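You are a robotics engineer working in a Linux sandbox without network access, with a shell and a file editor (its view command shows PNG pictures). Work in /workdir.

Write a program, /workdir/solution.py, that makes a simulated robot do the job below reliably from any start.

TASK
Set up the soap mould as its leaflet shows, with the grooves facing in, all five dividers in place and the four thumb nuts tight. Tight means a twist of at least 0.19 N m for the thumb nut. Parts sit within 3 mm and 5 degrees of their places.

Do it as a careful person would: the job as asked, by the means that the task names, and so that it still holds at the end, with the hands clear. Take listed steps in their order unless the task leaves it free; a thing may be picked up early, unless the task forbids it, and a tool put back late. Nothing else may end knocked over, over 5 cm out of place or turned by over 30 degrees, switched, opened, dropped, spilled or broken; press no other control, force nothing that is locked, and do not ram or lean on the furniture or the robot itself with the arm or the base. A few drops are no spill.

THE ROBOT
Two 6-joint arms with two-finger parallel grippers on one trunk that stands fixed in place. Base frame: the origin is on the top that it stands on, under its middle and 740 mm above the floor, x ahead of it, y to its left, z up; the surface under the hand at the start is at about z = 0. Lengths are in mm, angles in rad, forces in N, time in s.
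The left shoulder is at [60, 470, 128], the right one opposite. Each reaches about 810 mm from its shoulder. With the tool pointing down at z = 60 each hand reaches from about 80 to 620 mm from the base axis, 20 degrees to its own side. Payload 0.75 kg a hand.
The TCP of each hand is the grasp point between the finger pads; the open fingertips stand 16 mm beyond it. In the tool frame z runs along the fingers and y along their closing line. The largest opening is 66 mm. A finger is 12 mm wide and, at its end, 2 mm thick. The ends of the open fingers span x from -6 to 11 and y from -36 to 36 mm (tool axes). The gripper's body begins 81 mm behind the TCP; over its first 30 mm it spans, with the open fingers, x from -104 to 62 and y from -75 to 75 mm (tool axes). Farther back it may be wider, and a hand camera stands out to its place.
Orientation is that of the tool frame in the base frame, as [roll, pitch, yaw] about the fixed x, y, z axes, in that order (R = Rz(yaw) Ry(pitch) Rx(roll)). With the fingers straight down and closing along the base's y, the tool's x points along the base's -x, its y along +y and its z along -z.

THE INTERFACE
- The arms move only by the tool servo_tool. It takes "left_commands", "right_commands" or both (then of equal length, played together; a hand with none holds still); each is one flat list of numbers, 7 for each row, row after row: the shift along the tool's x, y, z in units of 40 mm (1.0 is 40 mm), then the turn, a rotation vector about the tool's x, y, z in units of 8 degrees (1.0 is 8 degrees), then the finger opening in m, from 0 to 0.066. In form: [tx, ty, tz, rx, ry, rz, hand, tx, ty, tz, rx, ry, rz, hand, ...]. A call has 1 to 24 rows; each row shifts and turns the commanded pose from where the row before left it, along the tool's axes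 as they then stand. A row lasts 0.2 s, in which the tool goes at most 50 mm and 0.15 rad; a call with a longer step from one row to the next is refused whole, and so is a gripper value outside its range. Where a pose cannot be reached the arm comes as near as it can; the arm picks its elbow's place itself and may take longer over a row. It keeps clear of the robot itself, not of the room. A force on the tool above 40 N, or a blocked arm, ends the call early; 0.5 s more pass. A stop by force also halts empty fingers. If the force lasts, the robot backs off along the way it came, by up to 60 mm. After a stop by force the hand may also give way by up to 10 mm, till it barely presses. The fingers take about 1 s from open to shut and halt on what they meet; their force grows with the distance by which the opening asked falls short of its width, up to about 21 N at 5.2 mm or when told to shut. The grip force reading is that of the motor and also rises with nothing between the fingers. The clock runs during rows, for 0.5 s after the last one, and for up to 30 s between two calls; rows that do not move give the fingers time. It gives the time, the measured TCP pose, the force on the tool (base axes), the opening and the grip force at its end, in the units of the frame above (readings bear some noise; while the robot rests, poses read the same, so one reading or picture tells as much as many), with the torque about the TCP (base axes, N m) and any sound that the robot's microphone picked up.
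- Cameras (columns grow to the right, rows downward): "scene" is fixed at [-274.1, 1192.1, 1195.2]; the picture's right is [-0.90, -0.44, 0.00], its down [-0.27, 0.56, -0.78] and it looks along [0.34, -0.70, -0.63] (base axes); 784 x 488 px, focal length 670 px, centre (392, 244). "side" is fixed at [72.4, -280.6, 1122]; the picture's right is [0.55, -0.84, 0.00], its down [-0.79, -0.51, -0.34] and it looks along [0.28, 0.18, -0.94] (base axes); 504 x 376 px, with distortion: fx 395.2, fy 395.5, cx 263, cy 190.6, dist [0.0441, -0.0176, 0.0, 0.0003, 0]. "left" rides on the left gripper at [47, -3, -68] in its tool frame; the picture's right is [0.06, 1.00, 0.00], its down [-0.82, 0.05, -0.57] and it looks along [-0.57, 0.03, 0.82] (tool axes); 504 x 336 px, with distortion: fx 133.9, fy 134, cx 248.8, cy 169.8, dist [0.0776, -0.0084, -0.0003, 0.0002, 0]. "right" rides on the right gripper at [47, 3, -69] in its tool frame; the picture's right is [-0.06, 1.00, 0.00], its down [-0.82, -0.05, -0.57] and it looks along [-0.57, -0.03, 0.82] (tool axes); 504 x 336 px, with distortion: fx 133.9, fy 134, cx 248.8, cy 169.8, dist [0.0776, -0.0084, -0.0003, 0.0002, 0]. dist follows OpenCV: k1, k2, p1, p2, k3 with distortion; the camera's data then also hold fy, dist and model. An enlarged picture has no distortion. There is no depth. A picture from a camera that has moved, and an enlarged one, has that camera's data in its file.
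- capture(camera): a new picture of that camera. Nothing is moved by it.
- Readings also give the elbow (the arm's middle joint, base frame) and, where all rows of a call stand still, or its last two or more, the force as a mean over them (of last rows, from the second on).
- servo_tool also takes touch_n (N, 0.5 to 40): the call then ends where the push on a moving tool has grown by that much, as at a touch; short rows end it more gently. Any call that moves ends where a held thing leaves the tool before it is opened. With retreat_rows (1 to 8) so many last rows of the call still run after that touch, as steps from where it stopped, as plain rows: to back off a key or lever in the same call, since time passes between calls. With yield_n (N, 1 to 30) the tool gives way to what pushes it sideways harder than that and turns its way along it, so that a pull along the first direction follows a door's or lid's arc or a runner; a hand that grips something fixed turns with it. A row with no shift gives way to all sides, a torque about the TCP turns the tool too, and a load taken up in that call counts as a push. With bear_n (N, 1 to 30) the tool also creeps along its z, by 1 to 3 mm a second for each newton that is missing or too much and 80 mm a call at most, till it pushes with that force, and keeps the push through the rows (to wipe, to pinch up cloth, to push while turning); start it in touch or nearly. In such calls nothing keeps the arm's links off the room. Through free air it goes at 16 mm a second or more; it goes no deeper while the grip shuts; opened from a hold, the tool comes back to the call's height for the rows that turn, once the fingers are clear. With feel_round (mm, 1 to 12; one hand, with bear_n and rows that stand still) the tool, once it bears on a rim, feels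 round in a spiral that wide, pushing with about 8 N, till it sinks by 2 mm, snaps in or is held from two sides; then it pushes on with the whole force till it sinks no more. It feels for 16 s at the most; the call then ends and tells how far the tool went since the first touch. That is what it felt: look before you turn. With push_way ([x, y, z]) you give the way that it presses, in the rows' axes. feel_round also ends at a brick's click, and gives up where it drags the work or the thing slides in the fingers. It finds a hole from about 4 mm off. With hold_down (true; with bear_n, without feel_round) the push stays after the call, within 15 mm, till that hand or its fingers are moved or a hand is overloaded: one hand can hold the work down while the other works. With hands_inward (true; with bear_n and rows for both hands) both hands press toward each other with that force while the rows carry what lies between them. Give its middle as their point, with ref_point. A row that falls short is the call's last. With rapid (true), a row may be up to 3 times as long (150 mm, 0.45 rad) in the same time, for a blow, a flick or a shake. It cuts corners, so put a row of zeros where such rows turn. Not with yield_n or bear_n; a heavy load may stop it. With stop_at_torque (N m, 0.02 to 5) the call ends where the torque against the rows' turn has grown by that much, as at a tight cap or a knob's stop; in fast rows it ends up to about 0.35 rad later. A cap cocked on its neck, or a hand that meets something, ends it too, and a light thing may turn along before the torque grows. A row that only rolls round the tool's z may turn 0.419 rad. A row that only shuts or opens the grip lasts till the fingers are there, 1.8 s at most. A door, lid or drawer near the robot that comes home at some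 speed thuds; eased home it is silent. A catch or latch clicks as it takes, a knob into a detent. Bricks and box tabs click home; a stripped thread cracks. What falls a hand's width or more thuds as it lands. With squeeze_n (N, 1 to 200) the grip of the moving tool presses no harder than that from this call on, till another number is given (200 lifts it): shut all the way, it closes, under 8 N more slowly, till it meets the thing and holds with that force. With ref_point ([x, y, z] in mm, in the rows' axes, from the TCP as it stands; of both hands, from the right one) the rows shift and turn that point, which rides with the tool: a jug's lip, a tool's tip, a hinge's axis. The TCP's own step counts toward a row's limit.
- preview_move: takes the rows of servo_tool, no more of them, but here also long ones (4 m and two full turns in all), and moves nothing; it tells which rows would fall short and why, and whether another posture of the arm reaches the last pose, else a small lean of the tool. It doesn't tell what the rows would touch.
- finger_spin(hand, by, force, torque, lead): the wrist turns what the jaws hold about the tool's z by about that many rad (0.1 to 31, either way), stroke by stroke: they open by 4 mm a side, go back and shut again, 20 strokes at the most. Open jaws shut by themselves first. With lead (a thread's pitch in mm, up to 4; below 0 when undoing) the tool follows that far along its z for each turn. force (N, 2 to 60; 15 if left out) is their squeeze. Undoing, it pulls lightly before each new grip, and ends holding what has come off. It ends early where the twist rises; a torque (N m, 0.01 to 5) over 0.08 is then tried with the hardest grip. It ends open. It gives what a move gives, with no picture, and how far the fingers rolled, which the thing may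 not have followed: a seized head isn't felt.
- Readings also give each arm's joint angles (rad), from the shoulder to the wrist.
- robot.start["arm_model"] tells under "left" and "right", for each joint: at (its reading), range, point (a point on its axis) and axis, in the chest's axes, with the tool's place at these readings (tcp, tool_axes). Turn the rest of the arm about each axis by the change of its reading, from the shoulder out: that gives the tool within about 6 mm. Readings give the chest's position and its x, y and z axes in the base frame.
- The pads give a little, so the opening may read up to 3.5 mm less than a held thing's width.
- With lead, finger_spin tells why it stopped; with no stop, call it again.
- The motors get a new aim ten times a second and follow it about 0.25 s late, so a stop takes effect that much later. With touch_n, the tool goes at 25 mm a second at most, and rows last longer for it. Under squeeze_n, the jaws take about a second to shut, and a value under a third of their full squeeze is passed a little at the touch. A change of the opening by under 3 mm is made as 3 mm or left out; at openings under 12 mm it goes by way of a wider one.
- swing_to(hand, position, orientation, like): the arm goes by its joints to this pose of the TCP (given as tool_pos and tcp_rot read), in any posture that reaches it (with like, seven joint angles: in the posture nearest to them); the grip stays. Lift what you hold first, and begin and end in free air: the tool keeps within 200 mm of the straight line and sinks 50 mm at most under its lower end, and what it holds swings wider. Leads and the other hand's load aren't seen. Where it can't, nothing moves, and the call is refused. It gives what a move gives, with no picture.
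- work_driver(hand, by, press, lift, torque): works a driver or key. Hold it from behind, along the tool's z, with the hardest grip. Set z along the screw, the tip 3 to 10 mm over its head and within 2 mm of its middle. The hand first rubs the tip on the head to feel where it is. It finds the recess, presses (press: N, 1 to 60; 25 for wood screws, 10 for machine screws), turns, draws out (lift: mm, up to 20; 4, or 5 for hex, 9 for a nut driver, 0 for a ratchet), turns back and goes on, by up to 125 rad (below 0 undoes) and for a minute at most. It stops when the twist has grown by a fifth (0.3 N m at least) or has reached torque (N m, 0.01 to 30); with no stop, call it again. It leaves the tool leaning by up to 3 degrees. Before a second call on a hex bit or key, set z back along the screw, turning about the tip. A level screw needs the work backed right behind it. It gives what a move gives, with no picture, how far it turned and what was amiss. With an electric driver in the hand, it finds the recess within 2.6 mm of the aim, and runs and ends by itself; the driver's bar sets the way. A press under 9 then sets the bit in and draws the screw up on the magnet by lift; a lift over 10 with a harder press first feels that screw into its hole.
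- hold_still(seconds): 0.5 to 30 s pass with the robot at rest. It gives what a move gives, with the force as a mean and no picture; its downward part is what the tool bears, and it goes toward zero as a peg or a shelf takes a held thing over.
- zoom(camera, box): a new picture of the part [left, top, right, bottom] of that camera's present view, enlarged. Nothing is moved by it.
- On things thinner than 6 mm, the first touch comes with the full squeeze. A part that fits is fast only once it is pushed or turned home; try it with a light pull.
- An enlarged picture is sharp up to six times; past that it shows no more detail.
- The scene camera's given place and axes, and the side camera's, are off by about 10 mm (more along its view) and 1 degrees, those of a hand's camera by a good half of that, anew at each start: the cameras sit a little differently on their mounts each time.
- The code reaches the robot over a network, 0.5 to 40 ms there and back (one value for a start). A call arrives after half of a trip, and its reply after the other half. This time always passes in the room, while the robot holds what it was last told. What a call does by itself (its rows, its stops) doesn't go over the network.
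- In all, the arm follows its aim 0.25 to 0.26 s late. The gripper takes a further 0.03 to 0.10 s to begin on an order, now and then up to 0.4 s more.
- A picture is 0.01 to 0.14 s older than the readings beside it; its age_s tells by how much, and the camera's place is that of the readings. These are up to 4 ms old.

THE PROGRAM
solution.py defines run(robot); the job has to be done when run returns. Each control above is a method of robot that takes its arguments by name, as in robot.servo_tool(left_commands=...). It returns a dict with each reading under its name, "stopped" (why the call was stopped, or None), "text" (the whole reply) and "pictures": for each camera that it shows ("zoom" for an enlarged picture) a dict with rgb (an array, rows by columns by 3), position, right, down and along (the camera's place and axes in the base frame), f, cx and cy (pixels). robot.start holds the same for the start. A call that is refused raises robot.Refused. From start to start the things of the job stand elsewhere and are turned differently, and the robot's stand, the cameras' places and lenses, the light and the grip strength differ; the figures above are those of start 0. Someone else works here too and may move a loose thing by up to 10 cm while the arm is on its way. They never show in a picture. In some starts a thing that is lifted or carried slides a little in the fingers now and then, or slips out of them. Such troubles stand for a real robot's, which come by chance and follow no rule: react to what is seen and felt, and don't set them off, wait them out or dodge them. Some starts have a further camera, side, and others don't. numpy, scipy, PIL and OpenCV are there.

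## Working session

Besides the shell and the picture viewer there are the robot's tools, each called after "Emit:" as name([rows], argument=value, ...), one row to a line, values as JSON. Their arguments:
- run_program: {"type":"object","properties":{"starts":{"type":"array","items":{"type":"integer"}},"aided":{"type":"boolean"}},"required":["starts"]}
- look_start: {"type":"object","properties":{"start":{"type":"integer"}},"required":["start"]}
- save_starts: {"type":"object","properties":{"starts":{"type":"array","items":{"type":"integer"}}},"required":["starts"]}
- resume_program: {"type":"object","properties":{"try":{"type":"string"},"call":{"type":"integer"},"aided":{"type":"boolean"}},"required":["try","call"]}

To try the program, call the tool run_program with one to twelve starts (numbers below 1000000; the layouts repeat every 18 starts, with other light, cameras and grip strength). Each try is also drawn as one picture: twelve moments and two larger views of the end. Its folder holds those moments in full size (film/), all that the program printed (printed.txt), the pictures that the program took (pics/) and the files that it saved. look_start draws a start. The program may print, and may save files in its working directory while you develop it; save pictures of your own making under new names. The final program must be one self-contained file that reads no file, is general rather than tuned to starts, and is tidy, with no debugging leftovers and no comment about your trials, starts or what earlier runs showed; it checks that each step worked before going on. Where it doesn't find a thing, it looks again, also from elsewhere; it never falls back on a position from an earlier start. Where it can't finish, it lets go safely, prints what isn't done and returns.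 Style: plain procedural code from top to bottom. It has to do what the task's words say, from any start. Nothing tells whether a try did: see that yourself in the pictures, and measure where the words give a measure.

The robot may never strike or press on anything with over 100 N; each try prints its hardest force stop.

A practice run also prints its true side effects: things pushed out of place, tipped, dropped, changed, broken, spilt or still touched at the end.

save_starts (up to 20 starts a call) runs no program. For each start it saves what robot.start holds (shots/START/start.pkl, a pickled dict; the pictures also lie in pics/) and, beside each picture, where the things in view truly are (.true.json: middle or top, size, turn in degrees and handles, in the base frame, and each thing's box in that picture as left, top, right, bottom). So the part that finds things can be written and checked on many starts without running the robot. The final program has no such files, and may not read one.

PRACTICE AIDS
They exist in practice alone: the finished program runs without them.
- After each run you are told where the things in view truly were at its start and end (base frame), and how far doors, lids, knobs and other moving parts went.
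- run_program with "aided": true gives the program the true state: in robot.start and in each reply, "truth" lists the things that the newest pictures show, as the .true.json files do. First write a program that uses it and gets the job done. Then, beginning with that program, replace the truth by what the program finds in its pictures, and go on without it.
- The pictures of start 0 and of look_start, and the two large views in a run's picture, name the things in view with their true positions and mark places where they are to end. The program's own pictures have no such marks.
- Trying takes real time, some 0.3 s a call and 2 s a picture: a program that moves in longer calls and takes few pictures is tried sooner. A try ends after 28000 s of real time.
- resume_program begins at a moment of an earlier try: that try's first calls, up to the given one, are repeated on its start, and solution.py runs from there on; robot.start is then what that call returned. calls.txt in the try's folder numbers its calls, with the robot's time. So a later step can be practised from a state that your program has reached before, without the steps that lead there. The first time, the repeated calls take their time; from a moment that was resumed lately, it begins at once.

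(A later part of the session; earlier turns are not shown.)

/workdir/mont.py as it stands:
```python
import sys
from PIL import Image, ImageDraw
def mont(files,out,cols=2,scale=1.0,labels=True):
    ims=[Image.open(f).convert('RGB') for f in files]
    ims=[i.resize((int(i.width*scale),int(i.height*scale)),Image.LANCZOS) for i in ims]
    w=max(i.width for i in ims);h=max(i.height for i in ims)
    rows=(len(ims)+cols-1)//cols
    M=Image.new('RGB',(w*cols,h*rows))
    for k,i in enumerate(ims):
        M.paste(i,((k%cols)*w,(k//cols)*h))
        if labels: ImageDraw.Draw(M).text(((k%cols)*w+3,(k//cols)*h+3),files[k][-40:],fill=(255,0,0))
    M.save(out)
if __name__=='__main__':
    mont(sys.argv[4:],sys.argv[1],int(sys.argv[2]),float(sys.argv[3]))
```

```bash
cd /workdir && sed -n 255,260p runs/021_start23/log.txt; grep -n -B16 -m1 -A3 "LOST long divider" runs/021_start18/log.txt | cut -c1-260;  grep -n -B22 -m1 -A3 "LOST bar" runs/021_start21/log.txt | cut -c1-260
```

```text
[63 c394] inspect long divider:0.45/647 mat:0.68/436 base:0.19/152 long divider:0.12/4 right d[-0.2 -0.6  0.1 -0.1 -0.2  0. ] part d[-2.2 -1.8 -2.4  0.1  0.3 -0.2]
      move [ 0.2  1.2 -1.2] 0.34
[64 c397] inspect long divider:0.45/244 mat:0.63/100 base:0.18/56 long divider:0.00/24 long wall:0.00/4 long wall:0.09/59 short wall:0.11/71 short wall:0.00/50 right d[ 0.1 -0.3 -0.1 -0.1 -0.  -0. ] part d[-0.4  0.1  0.9  0.1  0.3  0. ]
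[65 c397] inspect! long divider:0.49/246 mat:0.64/99 base:0.18/55 long divider:0.00/23 long wall:0.00/4 long wall:0.09/59 short wall:0.12/69 short wall:0.00/51 right d[ 0.  -0.2 -0.3 -0.1 -0.  -0. ] part d[-2.2  0.4  5.8  0.3  4.2 -0.1]
      move [-0.9 -0.6 -1.3] 0.55
   LOST long divider
256-   line up 1.35 -0.9 truth [-23.   1.  96.] y90 t0 est-truth [ 0.2  0.1 -0.4] y-89.8 t0.8
257-      move [-1.  -1.8  0.2] 0.44
258-      move [0.4 0.6 0.5] 0.56
259-      move [-0.1 -0.5 -2.6] 0.25
260-[62 c405] inspect long divider:0.43/601 mat:0.42/479 base:0.43/502 right d[ 0.3 -0.3  0.3 -0.2  0.1 -0. ] part d[ 0.1 -0.2  0.  -0.5  0.  -0. ]
261-   line up 0.72 -2.61 truth [-23.   0.  95.] y90 t1 est-truth [-0.6 -0.5 -1.1] y-90.0 t0.4
262-      lower 44 [0.3 0.9 1. ] [0.5, -0.9, 1.4]
263-[63 c412] inspect long divider:0.52/540 mat:0.44/465 base:0.43/521 right d[-0.   0.1  0.1 -0.   0.  -0.1] part d[-0.2  0.1  0.   0.4 -0.  -0.1]
264-   ledge 50 1.2 [ 1.  -4.9]
265-      lower -2 [1.3 1.6 2.2] [0.8, 0.5, 4.5]
266-      move [1.1 0.  1.5] 0.07
267-[64 c421] inspect long divider:0.37/652 mat:0.43/478 base:0.47/584 right d[ 0.8 -0.5  0.8 -0.3 -0.1  0.3] part d[-0.4 -0.6  0.4  0.6 -0.9 -0.1]
268-   left 2.4 1.8 truth [-22.   2.  43.] y90 t0 est-truth [-0.4  0.   0.3] y-90.1 t0.8
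269-      move [-0.1 -1.  -0.3] 0.23
270-[65 c427] inspect long divider:0.45/637 mat:0.44/490 base:0.46/582 right d[ 0.3 -0.5  0.5 -0.2 -0.1  0.1] part d[-0.2  0.1 -0.2  0.2  0.2  0. ]
271-   left 2.4 1.3 truth [-22.   2.  43.] y90 t0 est-truth [-0.3  0.2  0.1] y-90.1 t0.8
272:   LOST long divider
273-      travel [-1.5  1.1  6.8] 1.41
274-      travel [-38.7  36.8 -10.8] 1.27
275-[66 c439] hand base:0.35/30 long wall:0.18/19 short wall:0.14/18 mat:0.64/75 left d[ 0.1 -0.  -0.5  0.1  0.  -0.1]
669-   at grip [-0.2  0.4  0.1  0.   0.1  0.1] truth [149. 299.  16.] y-90 t0 est-truth [-0.8  1.3 -0.8] y90.5 t1.6
670-   closed 14.9 32.7
671-      move [-0.1  1.6 -1.5] 0.4
672-CHECKPOINT bar call 1130 t 1297.7 real 2661 cpu 195
673-[173 c1135] inspect bar:0.68/534 mat:0.48/527 base:0.46/144 left d[-0.3 -0.   0.4 -0.  -0.1  0. ] part d[-0.8 -0.1  1.6 -1.3  0.2 -0.1]
674-CARRY bar 0.0 l[x1 l1]>goal(-77,-15,83 y-89 t0)
675-      travel [ 0.1 -2.3 -0.8] 0.3
676-[174 c1142] inspect bar:0.52/475 mat:0.47/389 base:0.28/335 long wall:0.17/36 short wall:0.15/193 left d[-0.  -0.7  0.3  0.1 -0.1  0.1] part d[ 0.5 -0.1  0.7 -0.6  0.5  0.1]
677-      move [1.2 0.5 0.2] 0.32
678-      move [-0.2  0.1  1.5] 0.12
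679-[175 c1149] inspect bar:0.52/474 mat:0.47/380 base:0.29/366 short wall:0.12/218 left d[-0.2 -0.1 -0.1  0.  -0.1 -0. ] part d[-1.1 -0.2  0.4 -1.1 -0.   0. ]
680-   line up 0.92 2.15 truth [-76. -13. 115.] y91 t2 est-truth [-1.6 -0.3 -0.2] y-89.3 t1.3
681-      lower 20 [-0.7  0.2 -4.1] [2.1, -7.5, 1.6]
682-[176 c1156] inspect bar:0.46/469 mat:0.49/366 base:0.34/433 long wall:0.18/38 short wall:0.13/190 left d[-0.2 -0.   0.1  0.2 -0.1  0. ] part d[ 0.6 -0.3 -0.6 -2.2 -0.3  0.2]
683-   ledge 26 1.2 [  1.5 -10.2]
684-      lower -2 [-1.2 -1.1  2.7] [2.4, -5.2, 8.1]
685-      move [-0.5  1.1 -2.4] 0.31
686-[177 c1164] inspect bar:0.42/473 mat:0.49/429 base:0.42/540 left d[ 1.2  0.2  0.5  0.3 -0.2  0. ] part d[-2.2 -0.1  3.3  0.7 -0.   0.1]
687-   left 2.2 4.5 truth [-76. -14.  83.] y91 t0 est-truth [-2.6  1.   3.8] y-89.4 t0.9
688-      move [-0.7 -0.  -0.4] 0.31
689-[178 c1170] inspect bar:0.47/480 mat:0.49/445 base:0.43/555 long wall:0.18/35 left d[ 0.3  0.5  0.2  0.3 -0.2 -0. ] part d[-2.9  0.3  0.3  0.6  0.6 -0. ]
690-   left 5.2 5.0 truth [-76. -14.  83.] y91 t0 est-truth [-2.4  3.9  4.2] y-89.4 t1.4
691:   LOST bar
692-      travel [ 0.5 -2.   5.3] 0.95
693-      travel [  0.9  -1.4 -11.3] 1.28
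694-[179 c1182] hand base:0.36/59 short wall:0.00/9 mat:0.60/76 left d[ 0.4 -0.9 -0.1  0.1 -0.  -0.1]
```

View /workdir/runs/021_start21/o/178.jpg

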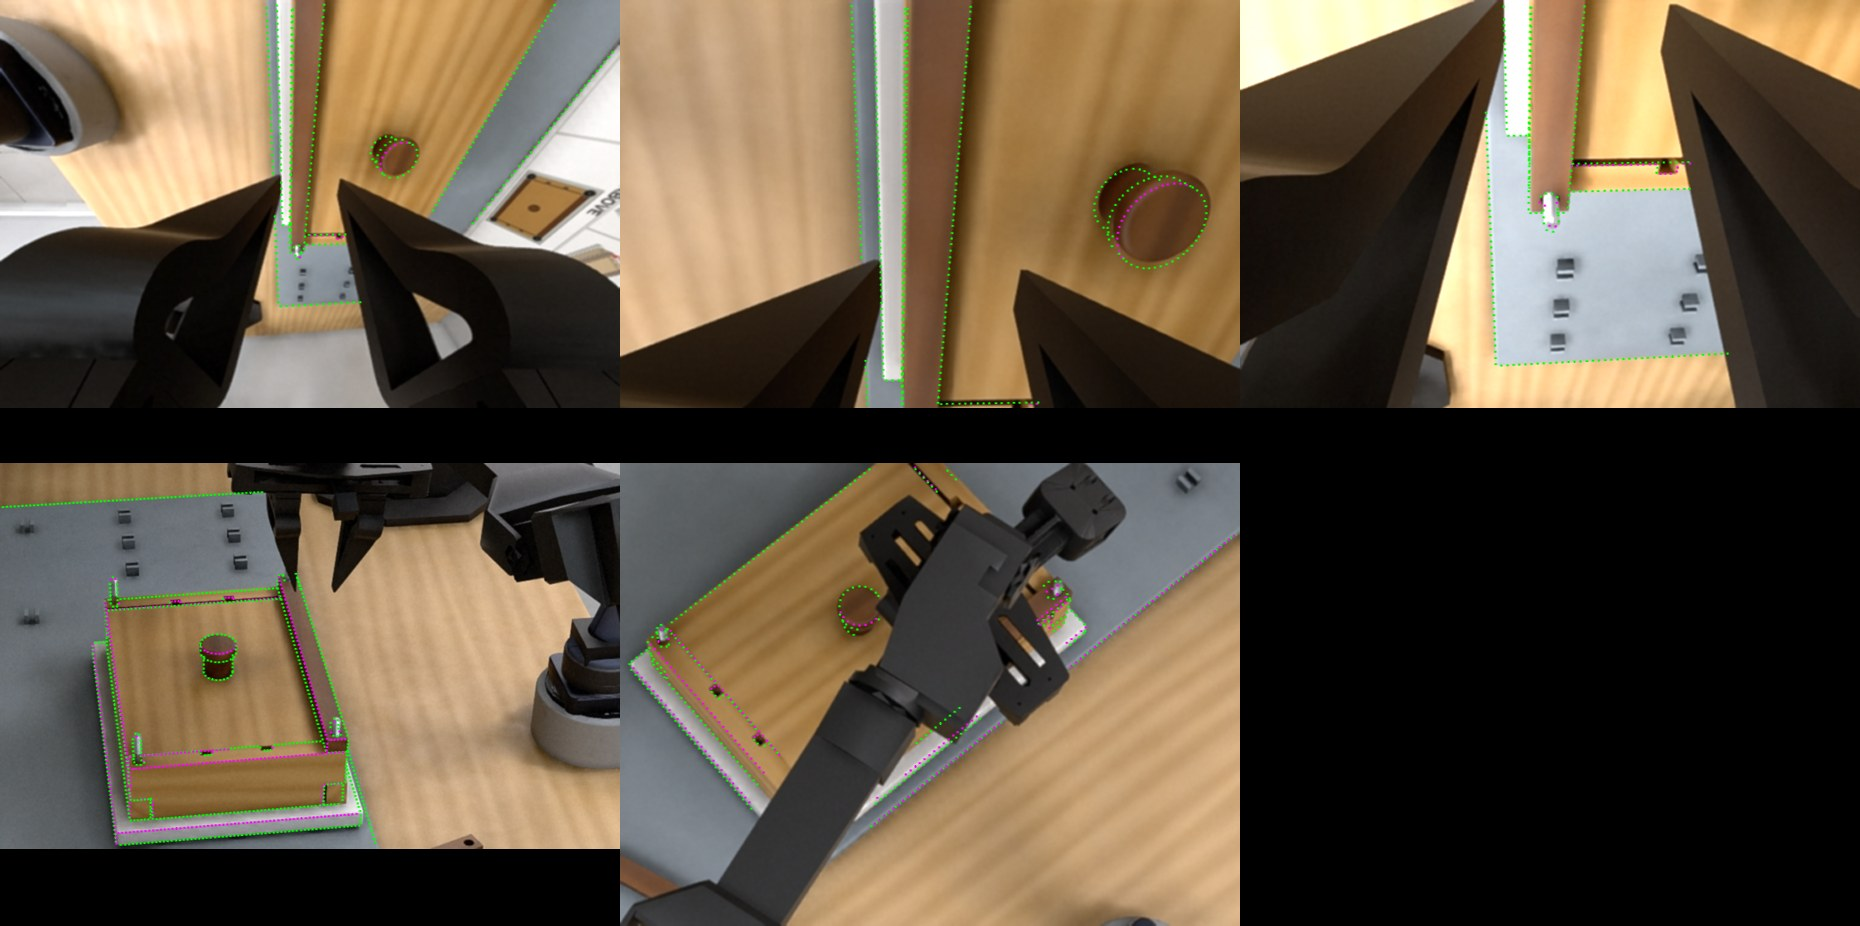

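View /workdir/runs/021_start18/o/065.jpg

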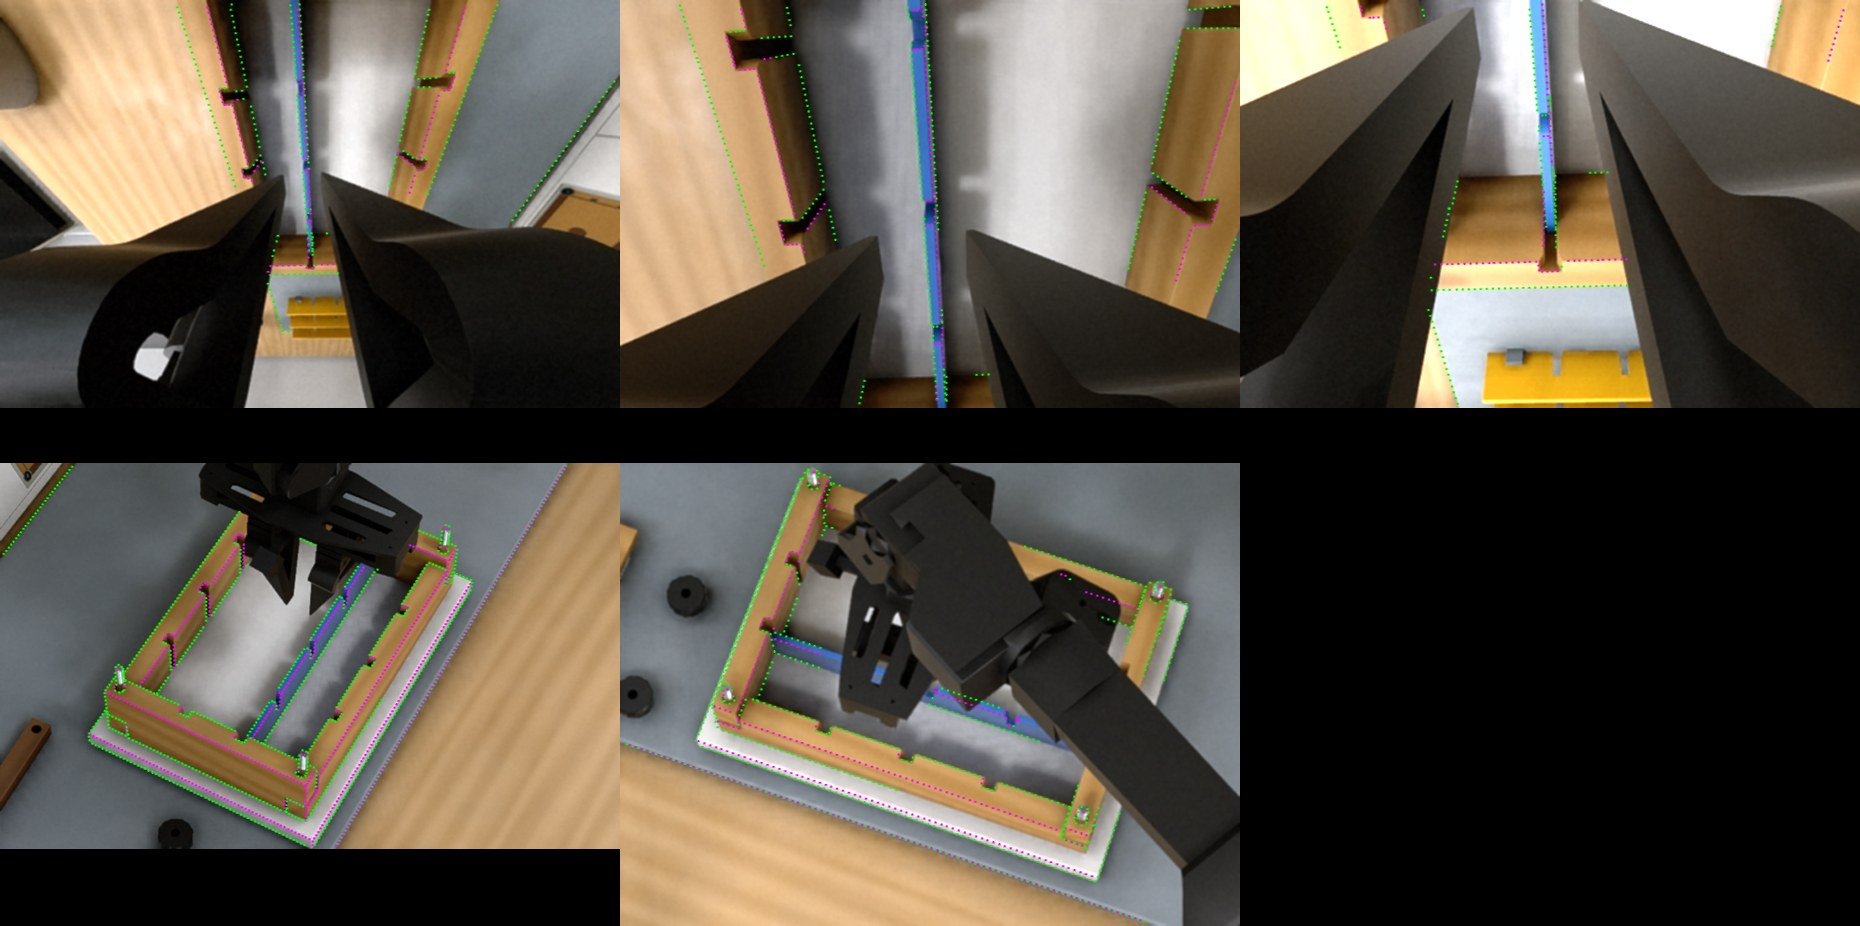

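```bash
cd /workdir && grep -n -B14 -m1 -A1 "LOST short wall" runs/021_start21/log.txt | cut -c1-250; echo;  grep -n -B14 -m1 -A1 "LOST short wall" runs/021_start26/log.txt | cut -c1-250; echo; grep -n -B8 -m1 -A1 "LOST nut" runs/021_start20/log.txt | cut -c1-250; echo; grep -n -B10 -m1 -A1 "LOST nut" runs/021_start26/log.txt | cut -c1-250
```

```text
274-   ledge 56 1.2 [ 1.6 -7.7]
275-      lower 23 [ 0.5 -0.3 -0.7] [-1.6, -1.6, 2.2]
276-      lower 14 [-0.1 -0.5 -2.1] [-2.9, -4.2, 0.4]
277-[68 c423] inspect short wall:0.54/792 mat:0.46/241 base:0.31/241 long wall:0.08/229 right d[ 0.3  0.4 -0.6  0.   0.3 -0. ] part d[ 0.1 -0.1 -0.   0.1  0.2  0.4]
278-   ledge 20 1.2 [ 0.7 -6.5]
279-      lower -2 [0.1 0.3 2.5] [-1.5, -2.3, 5.9]
280-      move [-1.8 -0.2 -1.3] 0.25
281-[69 c431] inspect short wall:0.55/774 mat:0.49/265 base:0.39/426 long wall:0.08/208 right d[ 0.3  0.1 -0.  -0.   0.3  0. ] part d[-0.5  0.3 -0.1  0.1  0.1  0.1]
282-   left 0.9 0.6 truth [   0. -127.   52.] y1 t0 est-truth [-1.4 -1.2  0.2] y0.7 t0.3
283-CHECKPOINT short wall call 432 t 585.7 real 1294 cpu 80
284-PLAN short wall [  32.01 -473.33   12.06] 19.2 r[x0 l90]>air(-40,3,150 y45 t90) l[x38 l90]>air(-40,3,150 y90 t45) r[x0 l0]>rest(0,0,51 y-90 t0) l[x0 l0]>goal(-4,99,52 y-179 t0)
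285-      travel [ 1.1 -1.2  1.1] 1.28
286-[70 c439] inspect short wall:0.08/866 mat:0.51/618 base:0.38/85 right d[ 0.9  1.2  1.  -0.1  0.2 -0. ] part d[  3.  -11.2  -0.5   0.6  -1.2   0.3]
287-[71 c439] inspect! short wall:0.11/839 mat:0.50/652 base:0.38/85 right d[ 1.1  1.2  0.9 -0.1  0.1  0. ] part d[  5.6 -11.    0.3   0.6  -6.9   1.8]
288:   LOST short wall
289-      travel [0.  0.7 5. ] 0.98

286-      move [ 1.3 -1.8  1.7] 0.34
287-      move [ 1.1 -1.9  0.6] 0.37
288-[73 c460] inspect short wall:0.25/622 mat:0.31/302 base:0.37/446 left d[-0.1  0.4  0.2  0.  -0.1  0.1] part d[ 3.6 -1.5  3.8  3.7 -3.1  0.8]
289-[74 c460] inspect! short wall:0.48/608 mat:0.31/291 base:0.36/452 left d[-0.2  0.4 -0.   0.  -0.   0.1] part d[-0.2  0.  14.4  0.3  0.  -0.1]
290-      move [ 0.7 -1.6  1.2] 0.75
291-      move [ -3.    0.4 -11.9] 1.2
292-[75 c467] inspect short wall:0.24/649 mat:0.30/309 base:0.36/428 left d[ 0.4 -0.3  0.6 -0.   0.  -0.1] part d[-2.3  0.1  0.9  1.1  3.1 -0.7]
293-[76 c467] inspect! short wall:0.27/504 mat:0.30/303 base:0.36/436 left d[ 0.2  0.2  0.7 -0.  -0.  -0. ] part d[10.3  1.1 18.8 -9.3 -0.6  0.3]
294-CHECKPOINT short wall call 468 t 542.0 real 1102 cpu 81
295-[77 c473] inspect short wall:0.27/581 mat:0.32/333 base:0.35/433 left d[ 0.2  0.2  0.1 -0.  -0.1  0.1] part d[-1.7 -0.1 -1.3  0.1 -3.3  0.4]
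296-CARRY short wall inf
297-      travel [-2.8  7.3 -3.3] 2.01
298-      move [ 1.3 -0.4 11.4] 0.69
299-      move [ -3.6   0.6 -11.7] 0.76
300:   LOST short wall
301-      travel [2.3 1.3 6.6] 1.37

830-[223 c1535] inspect nut:0.16/197 mat:0.41/255 base:0.46/318 left d[-0.5 -1.  -0.3 -0.4  0.1 -0.1] part d[ 0.6  0.1  0.6  0.3 -0.5 -0. ]
831-[224 c1535] inspect! nut:0.16/191 mat:0.41/253 base:0.46/318 left d[-0.8 -1.  -0.3 -0.4  0.1 -0.1] part d[ 0.8  0.1  0.7  0.5 -0.5 -0. ]
832-      move [-0.8  0.2 -1.8] 0.53
833-[225 c1540] inspect nut:0.14/197 mat:0.42/251 base:0.39/232 left d[-0.4 -1.1 -0.2 -0.5  0.1 -0.1] part d[ 0.6  0.   0.6  0.2 -0.4 -0. ]
834-[226 c1540] inspect! nut:0.15/195 mat:0.42/252 base:0.39/231 left d[-0.4 -1.1 -0.2 -0.5  0.1 -0.1] part d[ 0.5  0.   0.5  0.4 -0.4  0. ]
835-      travel [ 3.2 -1.2  3.3] 0.92
836-      move [-1.   0.   0.3] 0.36
837-      move [-1.6 -0.4  1.3] 0.64
838:   LOST nut
839-      travel [-2.4 -0.1  5.7] 1.21

1090-   ledge 26 1.2 [ 1.4 -6.9]
1091-      lower -2 [ 0.7 -0.8  2.9] [-2.5, 3.0, 6.3]
1092-      move [-0.5 -0.4 -2.4] 0.44
1093-[294 c1902] inspect bar:0.37/528 mat:0.45/387 base:0.43/462 left d[-0.2 -0.   1.2 -0.1 -0.2  0. ] part d[ 0.6  0.9 -0.3 -0.2  0.1 -0.2]
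1094-   left 0.9 1.3 truth [71.  5. 83.] y-90 t0 est-truth [ 0.3 -0.9  0.6] y90.1 t0.4
1095-CHECKPOINT bar call 1903 t 2017.8 real 3887 cpu 359
1096-PLAN nut [217.77 265.4   18.02] 0.0 l[x-1 l0]>goal(71,119,97 y0 t0)
1097-      travel [ 3.9 -0.1  4.4] 0.7
1098-[295 c1910] inspect nut:0.00/232 mat:0.56/263 left d[ 0.  -0.4  0.5  0.1  0.  -0. ] part d[ 0.5  0.1  0.1 -0.   0.1 -0. ]
1099-[296 c1910] inspect! nut:0.01/205 mat:0.56/263 left d[ 0.  -0.3  0.5  0.1  0.  -0. ] part d[ 8.2 -0.8  6.9 -2.6 -1.8  0.1]
1100:   LOST nut
1101-      travel [-1.6  2.2  4. ] 1.59
```

```bash
cd /workdir && sed -n 815,832p runs/021_start20/log.txt | cut -c1-250; sed -n 262,287p runs/021_start26/log.txt | cut -c1-250; python mont.py /tmp/m.jpg 1 0.8 runs/021_start20/o/223.jpg runs/021_start21/o/070.jpg
```

```text
CARRY nut 9.1 l[x-2 l96]>rest(-35,35,88 y180 t90) l[x0 l36]>rest(0,-35,84 y-90 t0) r[x-1 l0]>goal(-79,-110,97 y0 t0)
      travel [ 1.2 -0.9  3.8] 0.5
[215 c1513] inspect nut:0.18/174 mat:0.45/248 base:0.43/316 bar:0.06/123 left d[ 0.  -0.4 -0.1  0.1 -0.1  0. ] part d[-0.1 -0.1 -0.1  0.1 -0.2 -0. ]
[216 c1513] inspect! nut:0.18/174 mat:0.45/248 base:0.43/316 bar:0.06/123 left d[ 0.  -0.8 -0.1  0.1 -0.1  0. ] part d[-0.1 -0.1 -0.1  0.2 -0.2 -0. ]
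CHECKPOINT nut call 1514 t 1757.1 real 3802 cpu 217
[217 c1518] inspect nut:0.18/175 mat:0.45/248 base:0.43/319 bar:0.05/124 left d[ 0.2 -0.4 -0.   0.1 -0.2 -0. ] part d[-0.2 -0.1 -0.1  0.  -0.2  0. ]
[218 c1518] inspect! nut:0.17/175 mat:0.45/248 base:0.43/319 bar:0.06/124 left d[ 0.2 -0.8 -0.   0.1 -0.2 -0. ] part d[-0.2 -0.1 -0.1  0.1 -0.3  0. ]
      move [-1.2  1.4 -0.3] 0.1
[219 c1523] inspect nut:0.23/176 mat:0.47/242 base:0.39/230 bar:0.06/112 left d[ 0.6 -0.4  0.1  0.1 -0.3 -0.1] part d[-0.  -0.   0.  -0.2 -0.2  0. ]
[220 c1523] inspect! nut:0.23/178 mat:0.46/242 base:0.39/230 bar:0.07/112 left d[ 0.6 -0.7  0.1  0.1 -0.3 -0.1] part d[-0.   0.   0.  -0.5 -0.2 -0. ]
CARRY nut 9.1 l[x-2 l96]>rest(-35,35,88 y90 t90) l[x0 l36]>rest(0,-35,84 y-90 t0) r[x-1 l0]>goal(-79,-109,97 y0 t0)
      travel [-0.2 -0.5  1.5] 0.83
[221 c1530] inspect nut:0.16/194 mat:0.40/252 base:0.45/315 left d[-0.5 -0.2  0.1  0.1 -0.1 -0.2] part d[ 0.5  0.1  0.5  0.2 -0.4 -0. ]
[222 c1530] inspect! nut:0.16/197 mat:0.40/252 base:0.45/315 left d[-0.8 -0.2  0.2  0.  -0.1 -0.2] part d[ 0.8  0.   0.7  0.9 -0.5  0. ]
CHECKPOINT nut call 1531 t 1779.6 real 3846 cpu 225
[223 c1535] inspect nut:0.16/197 mat:0.41/255 base:0.46/318 left d[-0.5 -1.  -0.3 -0.4  0.1 -0.1] part d[ 0.6  0.1  0.6  0.3 -0.5 -0. ]
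[224 c1535] inspect! nut:0.16/191 mat:0.41/253 base:0.46/318 left d[-0.8 -1.  -0.3 -0.4  0.1 -0.1] part d[ 0.8  0.1  0.7  0.5 -0.5 -0. ]
      move [-0.8  0.2 -1.8] 0.53
[65 c404] inspect short wall:0.41/614 mat:0.35/300 base:0.36/434 left d[ 0.1  0.  -0.  -0.  -0.   0.1] part d[ 0.   0.1  0.   0.2  0.  -0.2]
   ledge 56 1.2 [ 0.7 -7.2]
      lower 23 [ 0.6 -1.4 12.9] [-0.5, 2.6, 18.0]
      lower 14 [ 0.4 -1.2  1.8] [2.6, -2.6, 9.7]
[66 c414] inspect short wall:0.44/614 mat:0.30/288 base:0.39/510 left d[-0.   0.1 -0.   0.   0.1  0. ] part d[0.6 0.1 4.3 0.1 0.4 0.1]
   ledge 20 1.2 [1.3 0.5]
      lower 14 [-0.  -1.5  5.5] [-0.9, -0.1, 14.1]
[67 c420] inspect short wall:0.44/602 mat:0.30/297 base:0.39/511 left d[ 0.1  0.2 -0.1  0.  -0.1  0. ] part d[ 0.2 -0.1  0.5 -0.4  0.2  0.2]
   ledge 20 2 [1.2 0.5]
      lower 14 [-0.  -1.2  5.1] [-4.8, 4.5, 10.3]
[68 c426] inspect short wall:0.45/599 mat:0.31/295 base:0.39/508 left d[-0.1  0.2 -0.1 -0.  -0.  -0. ] part d[ 0.3 -0.   1.  -0.2  0.1  0.1]
   ledge 20 2.8 [1.2 0.4]
      lower 14 [ 0.2 -1.3  5.5] [-4.4, 4.1, 13.5]
[69 c432] inspect short wall:0.44/601 mat:0.30/294 base:0.39/506 left d[0.2 0.2 0.2 0.  0.  0. ] part d[ 0.3 -0.   0.9 -0.4  0.1  0. ]
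   ledge 20 2 [1.2 0.4]
      lower 70 [-0.3  0.5 -4.9] [1.5, -2.8, -4.3]
CHECKPOINT short wall call 435 t 525.3 real 1040 cpu 76
[70 c440] inspect short wall:0.42/607 mat:0.34/305 base:0.34/449 left d[-0.1  0.2  0.1  0.  -0.1  0.1] part d[ 0.   0.1 -0.   1.   0.3 -0.3]
CARRY short wall 1.2 l[x0 l1]>goal(0,114,52 y180 t0)
      travel [ 0.9 -1.4  1.1] 0.21
[71 c446] inspect short wall:0.41/613 mat:0.34/302 base:0.34/458 left d[ 0.2  0.3  0.2 -0.  -0.1  0.1] part d[-0.   0.   0.1 -0.1  0.4 -0. ]
      move [ 0.5 -0.8  8.9] 1.19
      move [ 1.9 -1.2  3.3] 1.03
[72 c453] inspect short wall:0.44/623 mat:0.33/299 base:0.35/458 left d[ 0.   0.   0.1 -0.  -0.   0.1] part d[ 0.5  0.1 11.6 -0.6 -0.3 -0.1]
      move [ 1.3 -1.8  1.7] 0.34
      move [ 1.1 -1.9  0.6] 0.37
```

View /tmp/m.jpg

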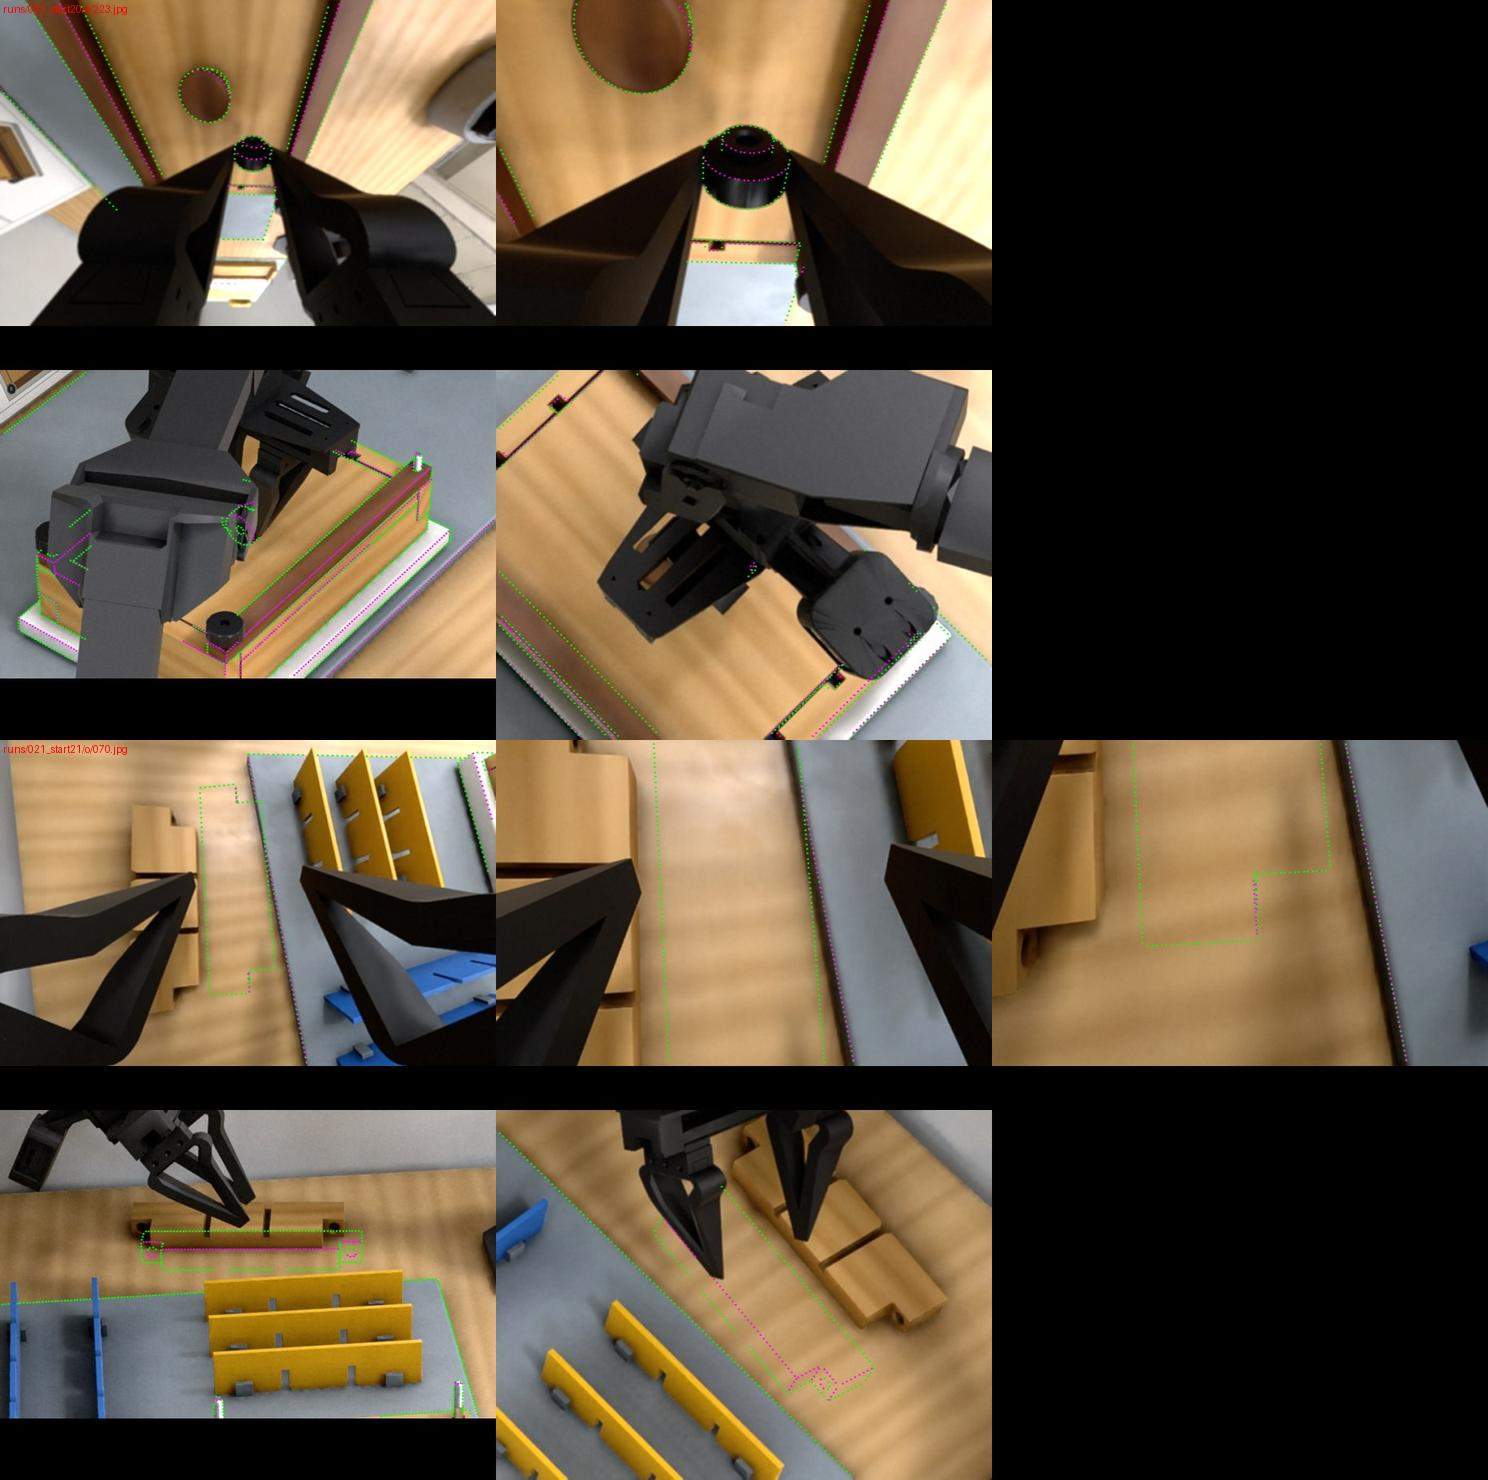

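```bash
cd /workdir && grep -n -E "   left |PLAN|CARRY|ledge|lower|CHANGED" runs/021_start21/log.txt | head -50 | cut -c1-210
```

```text
82:PLAN long wall [147.44  -0.12  29.88] 0.6 l[x-14 l24]>goal(-75,0,47 y-90 t0)
87:   CHANGED 0.6710526987964514 3.140940784456565 truth [147.   0.  30.] y-90 t0 est-truth [ 1.   0.2 -0.2] y90.2 t179.6
89:PLAN long wall [205.77   0.17  29.89] 1.4 l[x14 l40]>goal(75,1,47 y90 t0)
103:CARRY long wall 1.0 l[x14 l40]>goal(75,1,47 y90 t0)
115:      lower 70 [-1.3 -0.4 -0. ] [-3.3, 1.6, 0.3]
117:   ledge 76 1.2 [ 1.7 -5.7]
118:      lower -2 [-0.1 -0.3  2.6] [-4.2, 4.6, 4.8]
121:   left 1.0 0.7 truth [74.  0. 47.] y90 t0 est-truth [ 0.2 -0.4  0.3] y90.0 t1.2
123:PLAN long wall [148.02   0.21  29.84] 16.4 r[x-14 l156]>air(-40,3,150 y90 t135) l[x14 l90]>air(-40,3,150 y135 t45) r[x-27 l0]>goal(-75,0,47 y-90 t0)
129:   CHANGED 0.6680197322081585 3.1412697655270834 truth [147.   0.  30.] y-90 t0 est-truth [0.5 0.3 0.3] y-89.9 t0.9
131:PLAN long wall [147.54   0.26  30.3 ] 0.6 l[x-14 l24]>goal(-75,-0,47 y-90 t0)
137:   CHANGED 0.3316026576755035 3.135552479549871 truth [147.   0.  30.] y-90 t0 est-truth [0.8 0.5 0.4] y90.1 t178.4
139:PLAN long wall [147.78   0.47  30.38] 16.4 r[x-14 l156]>air(-40,3,150 y90 t135) l[x14 l90]>air(-40,3,150 y135 t45) r[x-27 l0]>goal(-75,0,47 y-90 t0)
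145:   CHANGED 0.38018387106643775 3.1365709377610678 truth [147.   0.  30.] y-90 t0 est-truth [0.4 0.3 0.5] y-89.9 t0.8
147:PLAN long wall [147.43   0.34  30.46] 0.6 l[x-14 l24]>goal(-75,-0,47 y-90 t0)
163:CARRY long wall 0.4 l[x-13 l24]>goal(-75,0,47 y-90 t0)
180:      lower 70 [ 0.9  0.3 -2.7] [-0.5, 0.6, 1.0]
182:   ledge 76 1.2 [ 0.6 -8.4]
183:      lower -2 [ 0.9 -0.9  2.2] [3.3, -2.4, 6.9]
186:   left 1.2 0.3 truth [-74.  -1.  47.] y-90 t0 est-truth [-1.   0.1 -0.1] y-89.9 t0.1
188:PLAN short wall [   5.89 -178.4    34.68] 0.0 r[x0 l0]>goal(-0,-114,52 y0 t0)
204:CARRY short wall 0.0 r[x1 l1]>goal(-1,-112,52 y0 t0)
211:      lower 50 [-0.7 -0.7 -2.3] [2.6, 2.2, 2.0]
213:   ledge 56 1.2 [ 0.8 -8.1]
214:      lower 23 [ 0.8 -0.3 11.4] [0.3, -0.3, 17.7]
215:      lower 14 [ 1.3  0.2 19.7] [-7.0, -9.6, 25.0]
217:   ledge 20 1.2 [ 1.3 21.4]
218:      lower 23 [ 0.5  0.4 11. ] [-1.7, -1.9, 20.0]
219:      lower 14 [ 1.4  1.1 19.1] [-7.8, -10.2, 28.7]
221:   ledge 20 2 [ 0.8 21.1]
222:      lower 23 [ 0.9  0.5 10.7] [-2.4, -4.1, 22.1]
223:      lower 14 [ 1.8  0.8 17.4] [-9.0, -11.8, 28.5]
225:   ledge 20 2.8 [ 0.8 21.2]
226:      lower 23 [ 0.6  0.5 10.8] [-8.6, -12.7, 20.3]
227:      lower 14 [ 2.5  0.7 16.3] [-9.2, -10.3, 30.8]
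229:   ledge 20 2 [ 0.9 21.1]
230:      lower 70 [-1.  -1.9 -7.1] [-0.4, -1.7, -6.1]
233:CARRY short wall 1.3 r[x6 l26]>goal(-3,-117,52 y-0 t0)
240:      lower 50 [ 1.  -1.3 -2.1] [0.8, 2.7, 2.3]
242:   ledge 56 1.2 [ 2.1 -7.9]
243:      lower 23 [ 0.1  0.2 11.6] [-7.1, -5.8, 21.5]
244:      lower 14 [ 1.9  0.4 18.3] [-13.3, -10.4, 30.3]
246:   ledge 20 1.2 [ 1.  21.2]
247:      lower 23 [-0.1  0.5 11.4] [-12.7, -10.5, 23.4]
248:      lower 14 [ 2.   0.8 17.4] [-14.8, -16.0, 27.7]
250:   ledge 20 2 [ 1.  21.1]
251:      lower 23 [-0.1  0.6 11.5] [-12.2, -9.9, 25.6]
252:      lower 14 [ 2.3  1.  17.8] [-11.1, -8.1, 29.7]
254:   ledge 20 2.8 [ 0.9 21.2]
255:      lower 23 [ 0.2  0.6 11.9] [-9.7, -8.0, 20.6]
```

```bash
cd /workdir && for s in 19 20 23 25 26; do echo == $s; grep -E "TWIST" runs/021_start$s/log.txt | cut -c1-200; done
```

```text
== 19
   TWIST 0.225 [0.12 0.16 0.13 0.16] [0.07 0.13 0.06 0.13 0.12 0.15 0.14 0.15 0.17 0.2  0.24 0.24] [-73.65 119.64 111.53]
   TWIST 0.0 [0.13 0.13 0.15 0.12] [] [ 65.07 128.06 123.46]
   TWIST 0.394 [0.14 0.12 0.18 0.14] [0.34 0.38 0.42 0.39] [ 63.36 127.83 114.17]
   TWIST 0.213 [0.11 0.15 0.13 0.1 ] [0.24 0.21 0.18 0.19] [  64.32 -108.93  111.3 ]
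   TWIST 0.36 [ 0.16  0.13 -0.03  0.14] [0.28 0.33 0.4  0.34] [ -87.03 -112.59  110.12]
   TWIST 0.324 [0.14 0.12 0.14 0.13] [0.13 0.19 0.28 0.37 0.33] [-85.88 113.78 110.97]
   TWIST 0.378 [0.11 0.13 0.08 0.09] [0.34 0.39 0.34 0.4 ] [  66.05 -109.26  107.07]
   TWIST 0.474 [0.12 0.11 0.14 0.14] [0.36 0.48 0.49 0.46] [ 64.55 115.51 108.62]
   TWIST 0.292 [0.15 0.1  0.14 0.1 ] [0.17 0.26 0.26 0.35] [ -82.43 -109.97  108.44]
== 20
   TWIST 0.0 [0.1  0.06 0.08 0.11] [] [ 68.6  123.01 123.85]
   TWIST 0.26 [0.08 0.1  0.07 0.12] [0.23 0.22 0.26 0.28] [ 69.39 121.05 111.  ]
   TWIST 0.325 [0.1  0.1  0.12 0.1 ] [0.27 0.31 0.33 0.34] [-78.07 118.62 112.14]
   TWIST 0.342 [0.16 0.12 0.12 0.13] [0.3  0.32 0.33 0.37] [  69.82 -104.95  114.61]
   TWIST 0.303 [0.14 0.12 0.13 0.15] [0.27 0.24 0.3  0.34] [ -83.71 -112.21  112.42]
   TWIST 0.295 [0.08 0.1  0.08 0.06] [0.13 0.18 0.21 0.31 0.37] [ 71.8  114.13 107.47]
   TWIST 0.374 [0.15 0.06 0.12 0.06] [0.35 0.38 0.38 0.36] [-81.07 114.32 109.21]
   TWIST 0.351 [0.11 0.15 0.1  0.14] [0.37 0.37 0.29 0.3 ] [  69.63 -108.89  108.58]
   TWIST 0.22 [0.12 0.17 0.13 0.08] [0.26 0.21 0.18 0.2 ] [ -79.66 -108.68  109.15]
== 23
   TWIST 0.262 [0.13 0.13 0.13 0.15] [0.29 0.27 0.23 0.14 0.16] [-68.66 120.62 114.03]
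   TWIST 0.323 [0.13 0.08 0.12 0.09] [0.25 0.29 0.33 0.35] [ 74.45 121.09 111.41]
   TWIST 0.332 [0.14 0.1  0.11 0.08] [0.32 0.31 0.33 0.35] [  69.02 -108.5   114.12]
   TWIST 0.443 [0.11 0.15 0.08 0.1 ] [0.43 0.42 0.46 0.44] [ -86.92 -108.59  114.77]
   TWIST 0.238 [0.1  0.1  0.08 0.09] [0.25 0.19 0.17 0.12 0.14 0.27] [ 72.05 114.3  112.75]
   TWIST 0.222 [0.1  0.08 0.08 0.07] [0.21 0.22 0.23 0.18] [  71.83 -108.95  109.82]
   TWIST 0.294 [0.12 0.16 0.1  0.15] [0.33 0.32 0.24 0.22] [-78.23 123.03 114.17]
   TWIST 0.201 [0.17 0.06 0.1  0.16] [0.17 0.13 0.17 0.19 0.24] [ -80.19 -107.2   108.96]
   TWIST 0.412 [0.1  0.09 0.15 0.1 ] [0.38 0.45 0.41 0.35] [ -78.51 -106.79  116.12]
== 25
   TWIST 0.191 [0.13 0.08 0.11 0.13] [0.11 0.1  0.07 0.21 0.15 0.21 0.16] [-71.16 120.68 114.14]
   TWIST 0.162 [0.1  0.09 0.11 0.12] [0.16 0.12 0.11 0.1  0.13 0.09 0.08 0.1  0.16 0.17 0.16] [-71.78 119.1  117.72]
   TWIST 0.204 [0.1 0.1 0.1 0.1] [0.16 0.14 0.23 0.13 0.19 0.19] [-73.11 118.08 112.97]
   TWIST 0.233 [0.1  0.1  0.08 0.12] [0.1  0.08 0.02 0.12 0.13 0.13 0.22 0.22 0.19 0.26] [-71.18 115.94 112.52]
   TWIST 0.246 [0.11 0.1  0.1  0.1 ] [0.27 0.24 0.23 0.17] [ 69.17 126.76 112.56]
   TWIST 0.218 [0.12 0.08 0.08 0.11] [0.24 0.21 0.21 0.19] [  57.41 -110.97  118.6 ]
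   TWIST 0.0 [0.09 0.11 0.07 0.15] [] [ -91.78 -112.35  123.28]
   TWIST 0.285 [0.12 0.12 0.08 0.04] [0.32 0.3  0.21 0.23] [ -91.33 -112.69  110.59]
   TWIST 0.265 [0.12 0.06 0.14 0.1 ] [0.14 0.18 0.13 0.13 0.11 0.12 0.25 0.24 0.3 ] [ -86.44 -110.98  109.11]
   TWIST 0.181 [0.11 0.11 0.09 0.13] [0.2  0.16 0.18 0.15] [ 69.24 109.38 108.42]
   TWIST 0.268 [0.13 0.05 0.07 0.09] [0.19 0.21 0.28 0.31] [ 69.04 110.34 118.49]
   TWIST 0.328 [0.1  0.09 0.1  0.11] [0.14 0.1  0.12 0.11 0.12 0.11 0.33 0.28 0.29 0.36] [  63.55 -113.92  107.34]
   TWIST 0.231 [0.09 0.1  0.12 0.11] [0.27 0.19 0.23 0.14 0.16] [-83.09 113.98 108.21]
== 26
   TWIST 0.23 [0.12 0.11 0.12 0.1 ] [0.25 0.17 0.23 0.22] [-77.55 124.38 112.48]
   TWIST 0.224 [0.12 0.13 0.12 0.06] [0.25 0.22 0.2  0.13 0.17] [ 70.78 126.3  111.11]
   TWIST 0.204 [0.1  0.09 0.07 0.07] [0.21 0.16 0.11 0.08 0.1  0.06 0.05 0.14 0.2  0.21] [  62.27 -106.1   114.96]
   TWIST 0.201 [0.13 0.13 0.09 0.09] [ 0.22  0.17  0.15  0.14  0.09  0.14  0.07  0.04  0.02 -0.02  0.19  0.19] [  65.45 -105.91  114.57]
   TWIST 0.232 [0.12 0.07 0.08 0.11] [0.24 0.23 0.22 0.18] [  65.56 -107.84  114.43]
   TWIST 0.186 [0.15 0.11 0.07 0.11] [0.22 0.13 0.15 0.17 0.1  0.08 0.08 0.09 0.07 0.16] [ -87.05 -108.93  112.82]
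   TWIST 0.282 [0.07 0.13 0.04 0.09] [0.24 0.33 0.27 0.23] [ -84.52 -109.7   112.81]
   TWIST 0.181 [0.12 0.13 0.08 0.09] [0.16 0.15 0.11 0.08 0.12 0.   0.1  0.19 0.19] [  69.08 -109.88  110.67]
   TWIST 0.227 [0.08 0.13 0.03 0.14] [0.24 0.22 0.22 0.18] [  70.01 -109.74  110.05]
   TWIST 0.292 [0.08 0.1  0.14 0.06] [0.26 0.29 0.32 0.25] [ -82.53 -108.74  109.29]
   TWIST 0.186 [0.1  0.14 0.15 0.13] [0.19 0.18 0.15 0.15 0.19] [ 67.59 113.81 107.26]
   TWIST 0.224 [0.12 0.07 0.09 0.11] [0.06 0.06 0.18 0.2  0.24 0.24] [ 67.5  112.78 114.44]
   TWIST 0.216 [0.13 0.09 0.13 0.13] [0.05 0.   0.05 0.17 0.2  0.21 0.23] [-82.9  113.38 108.56]
```

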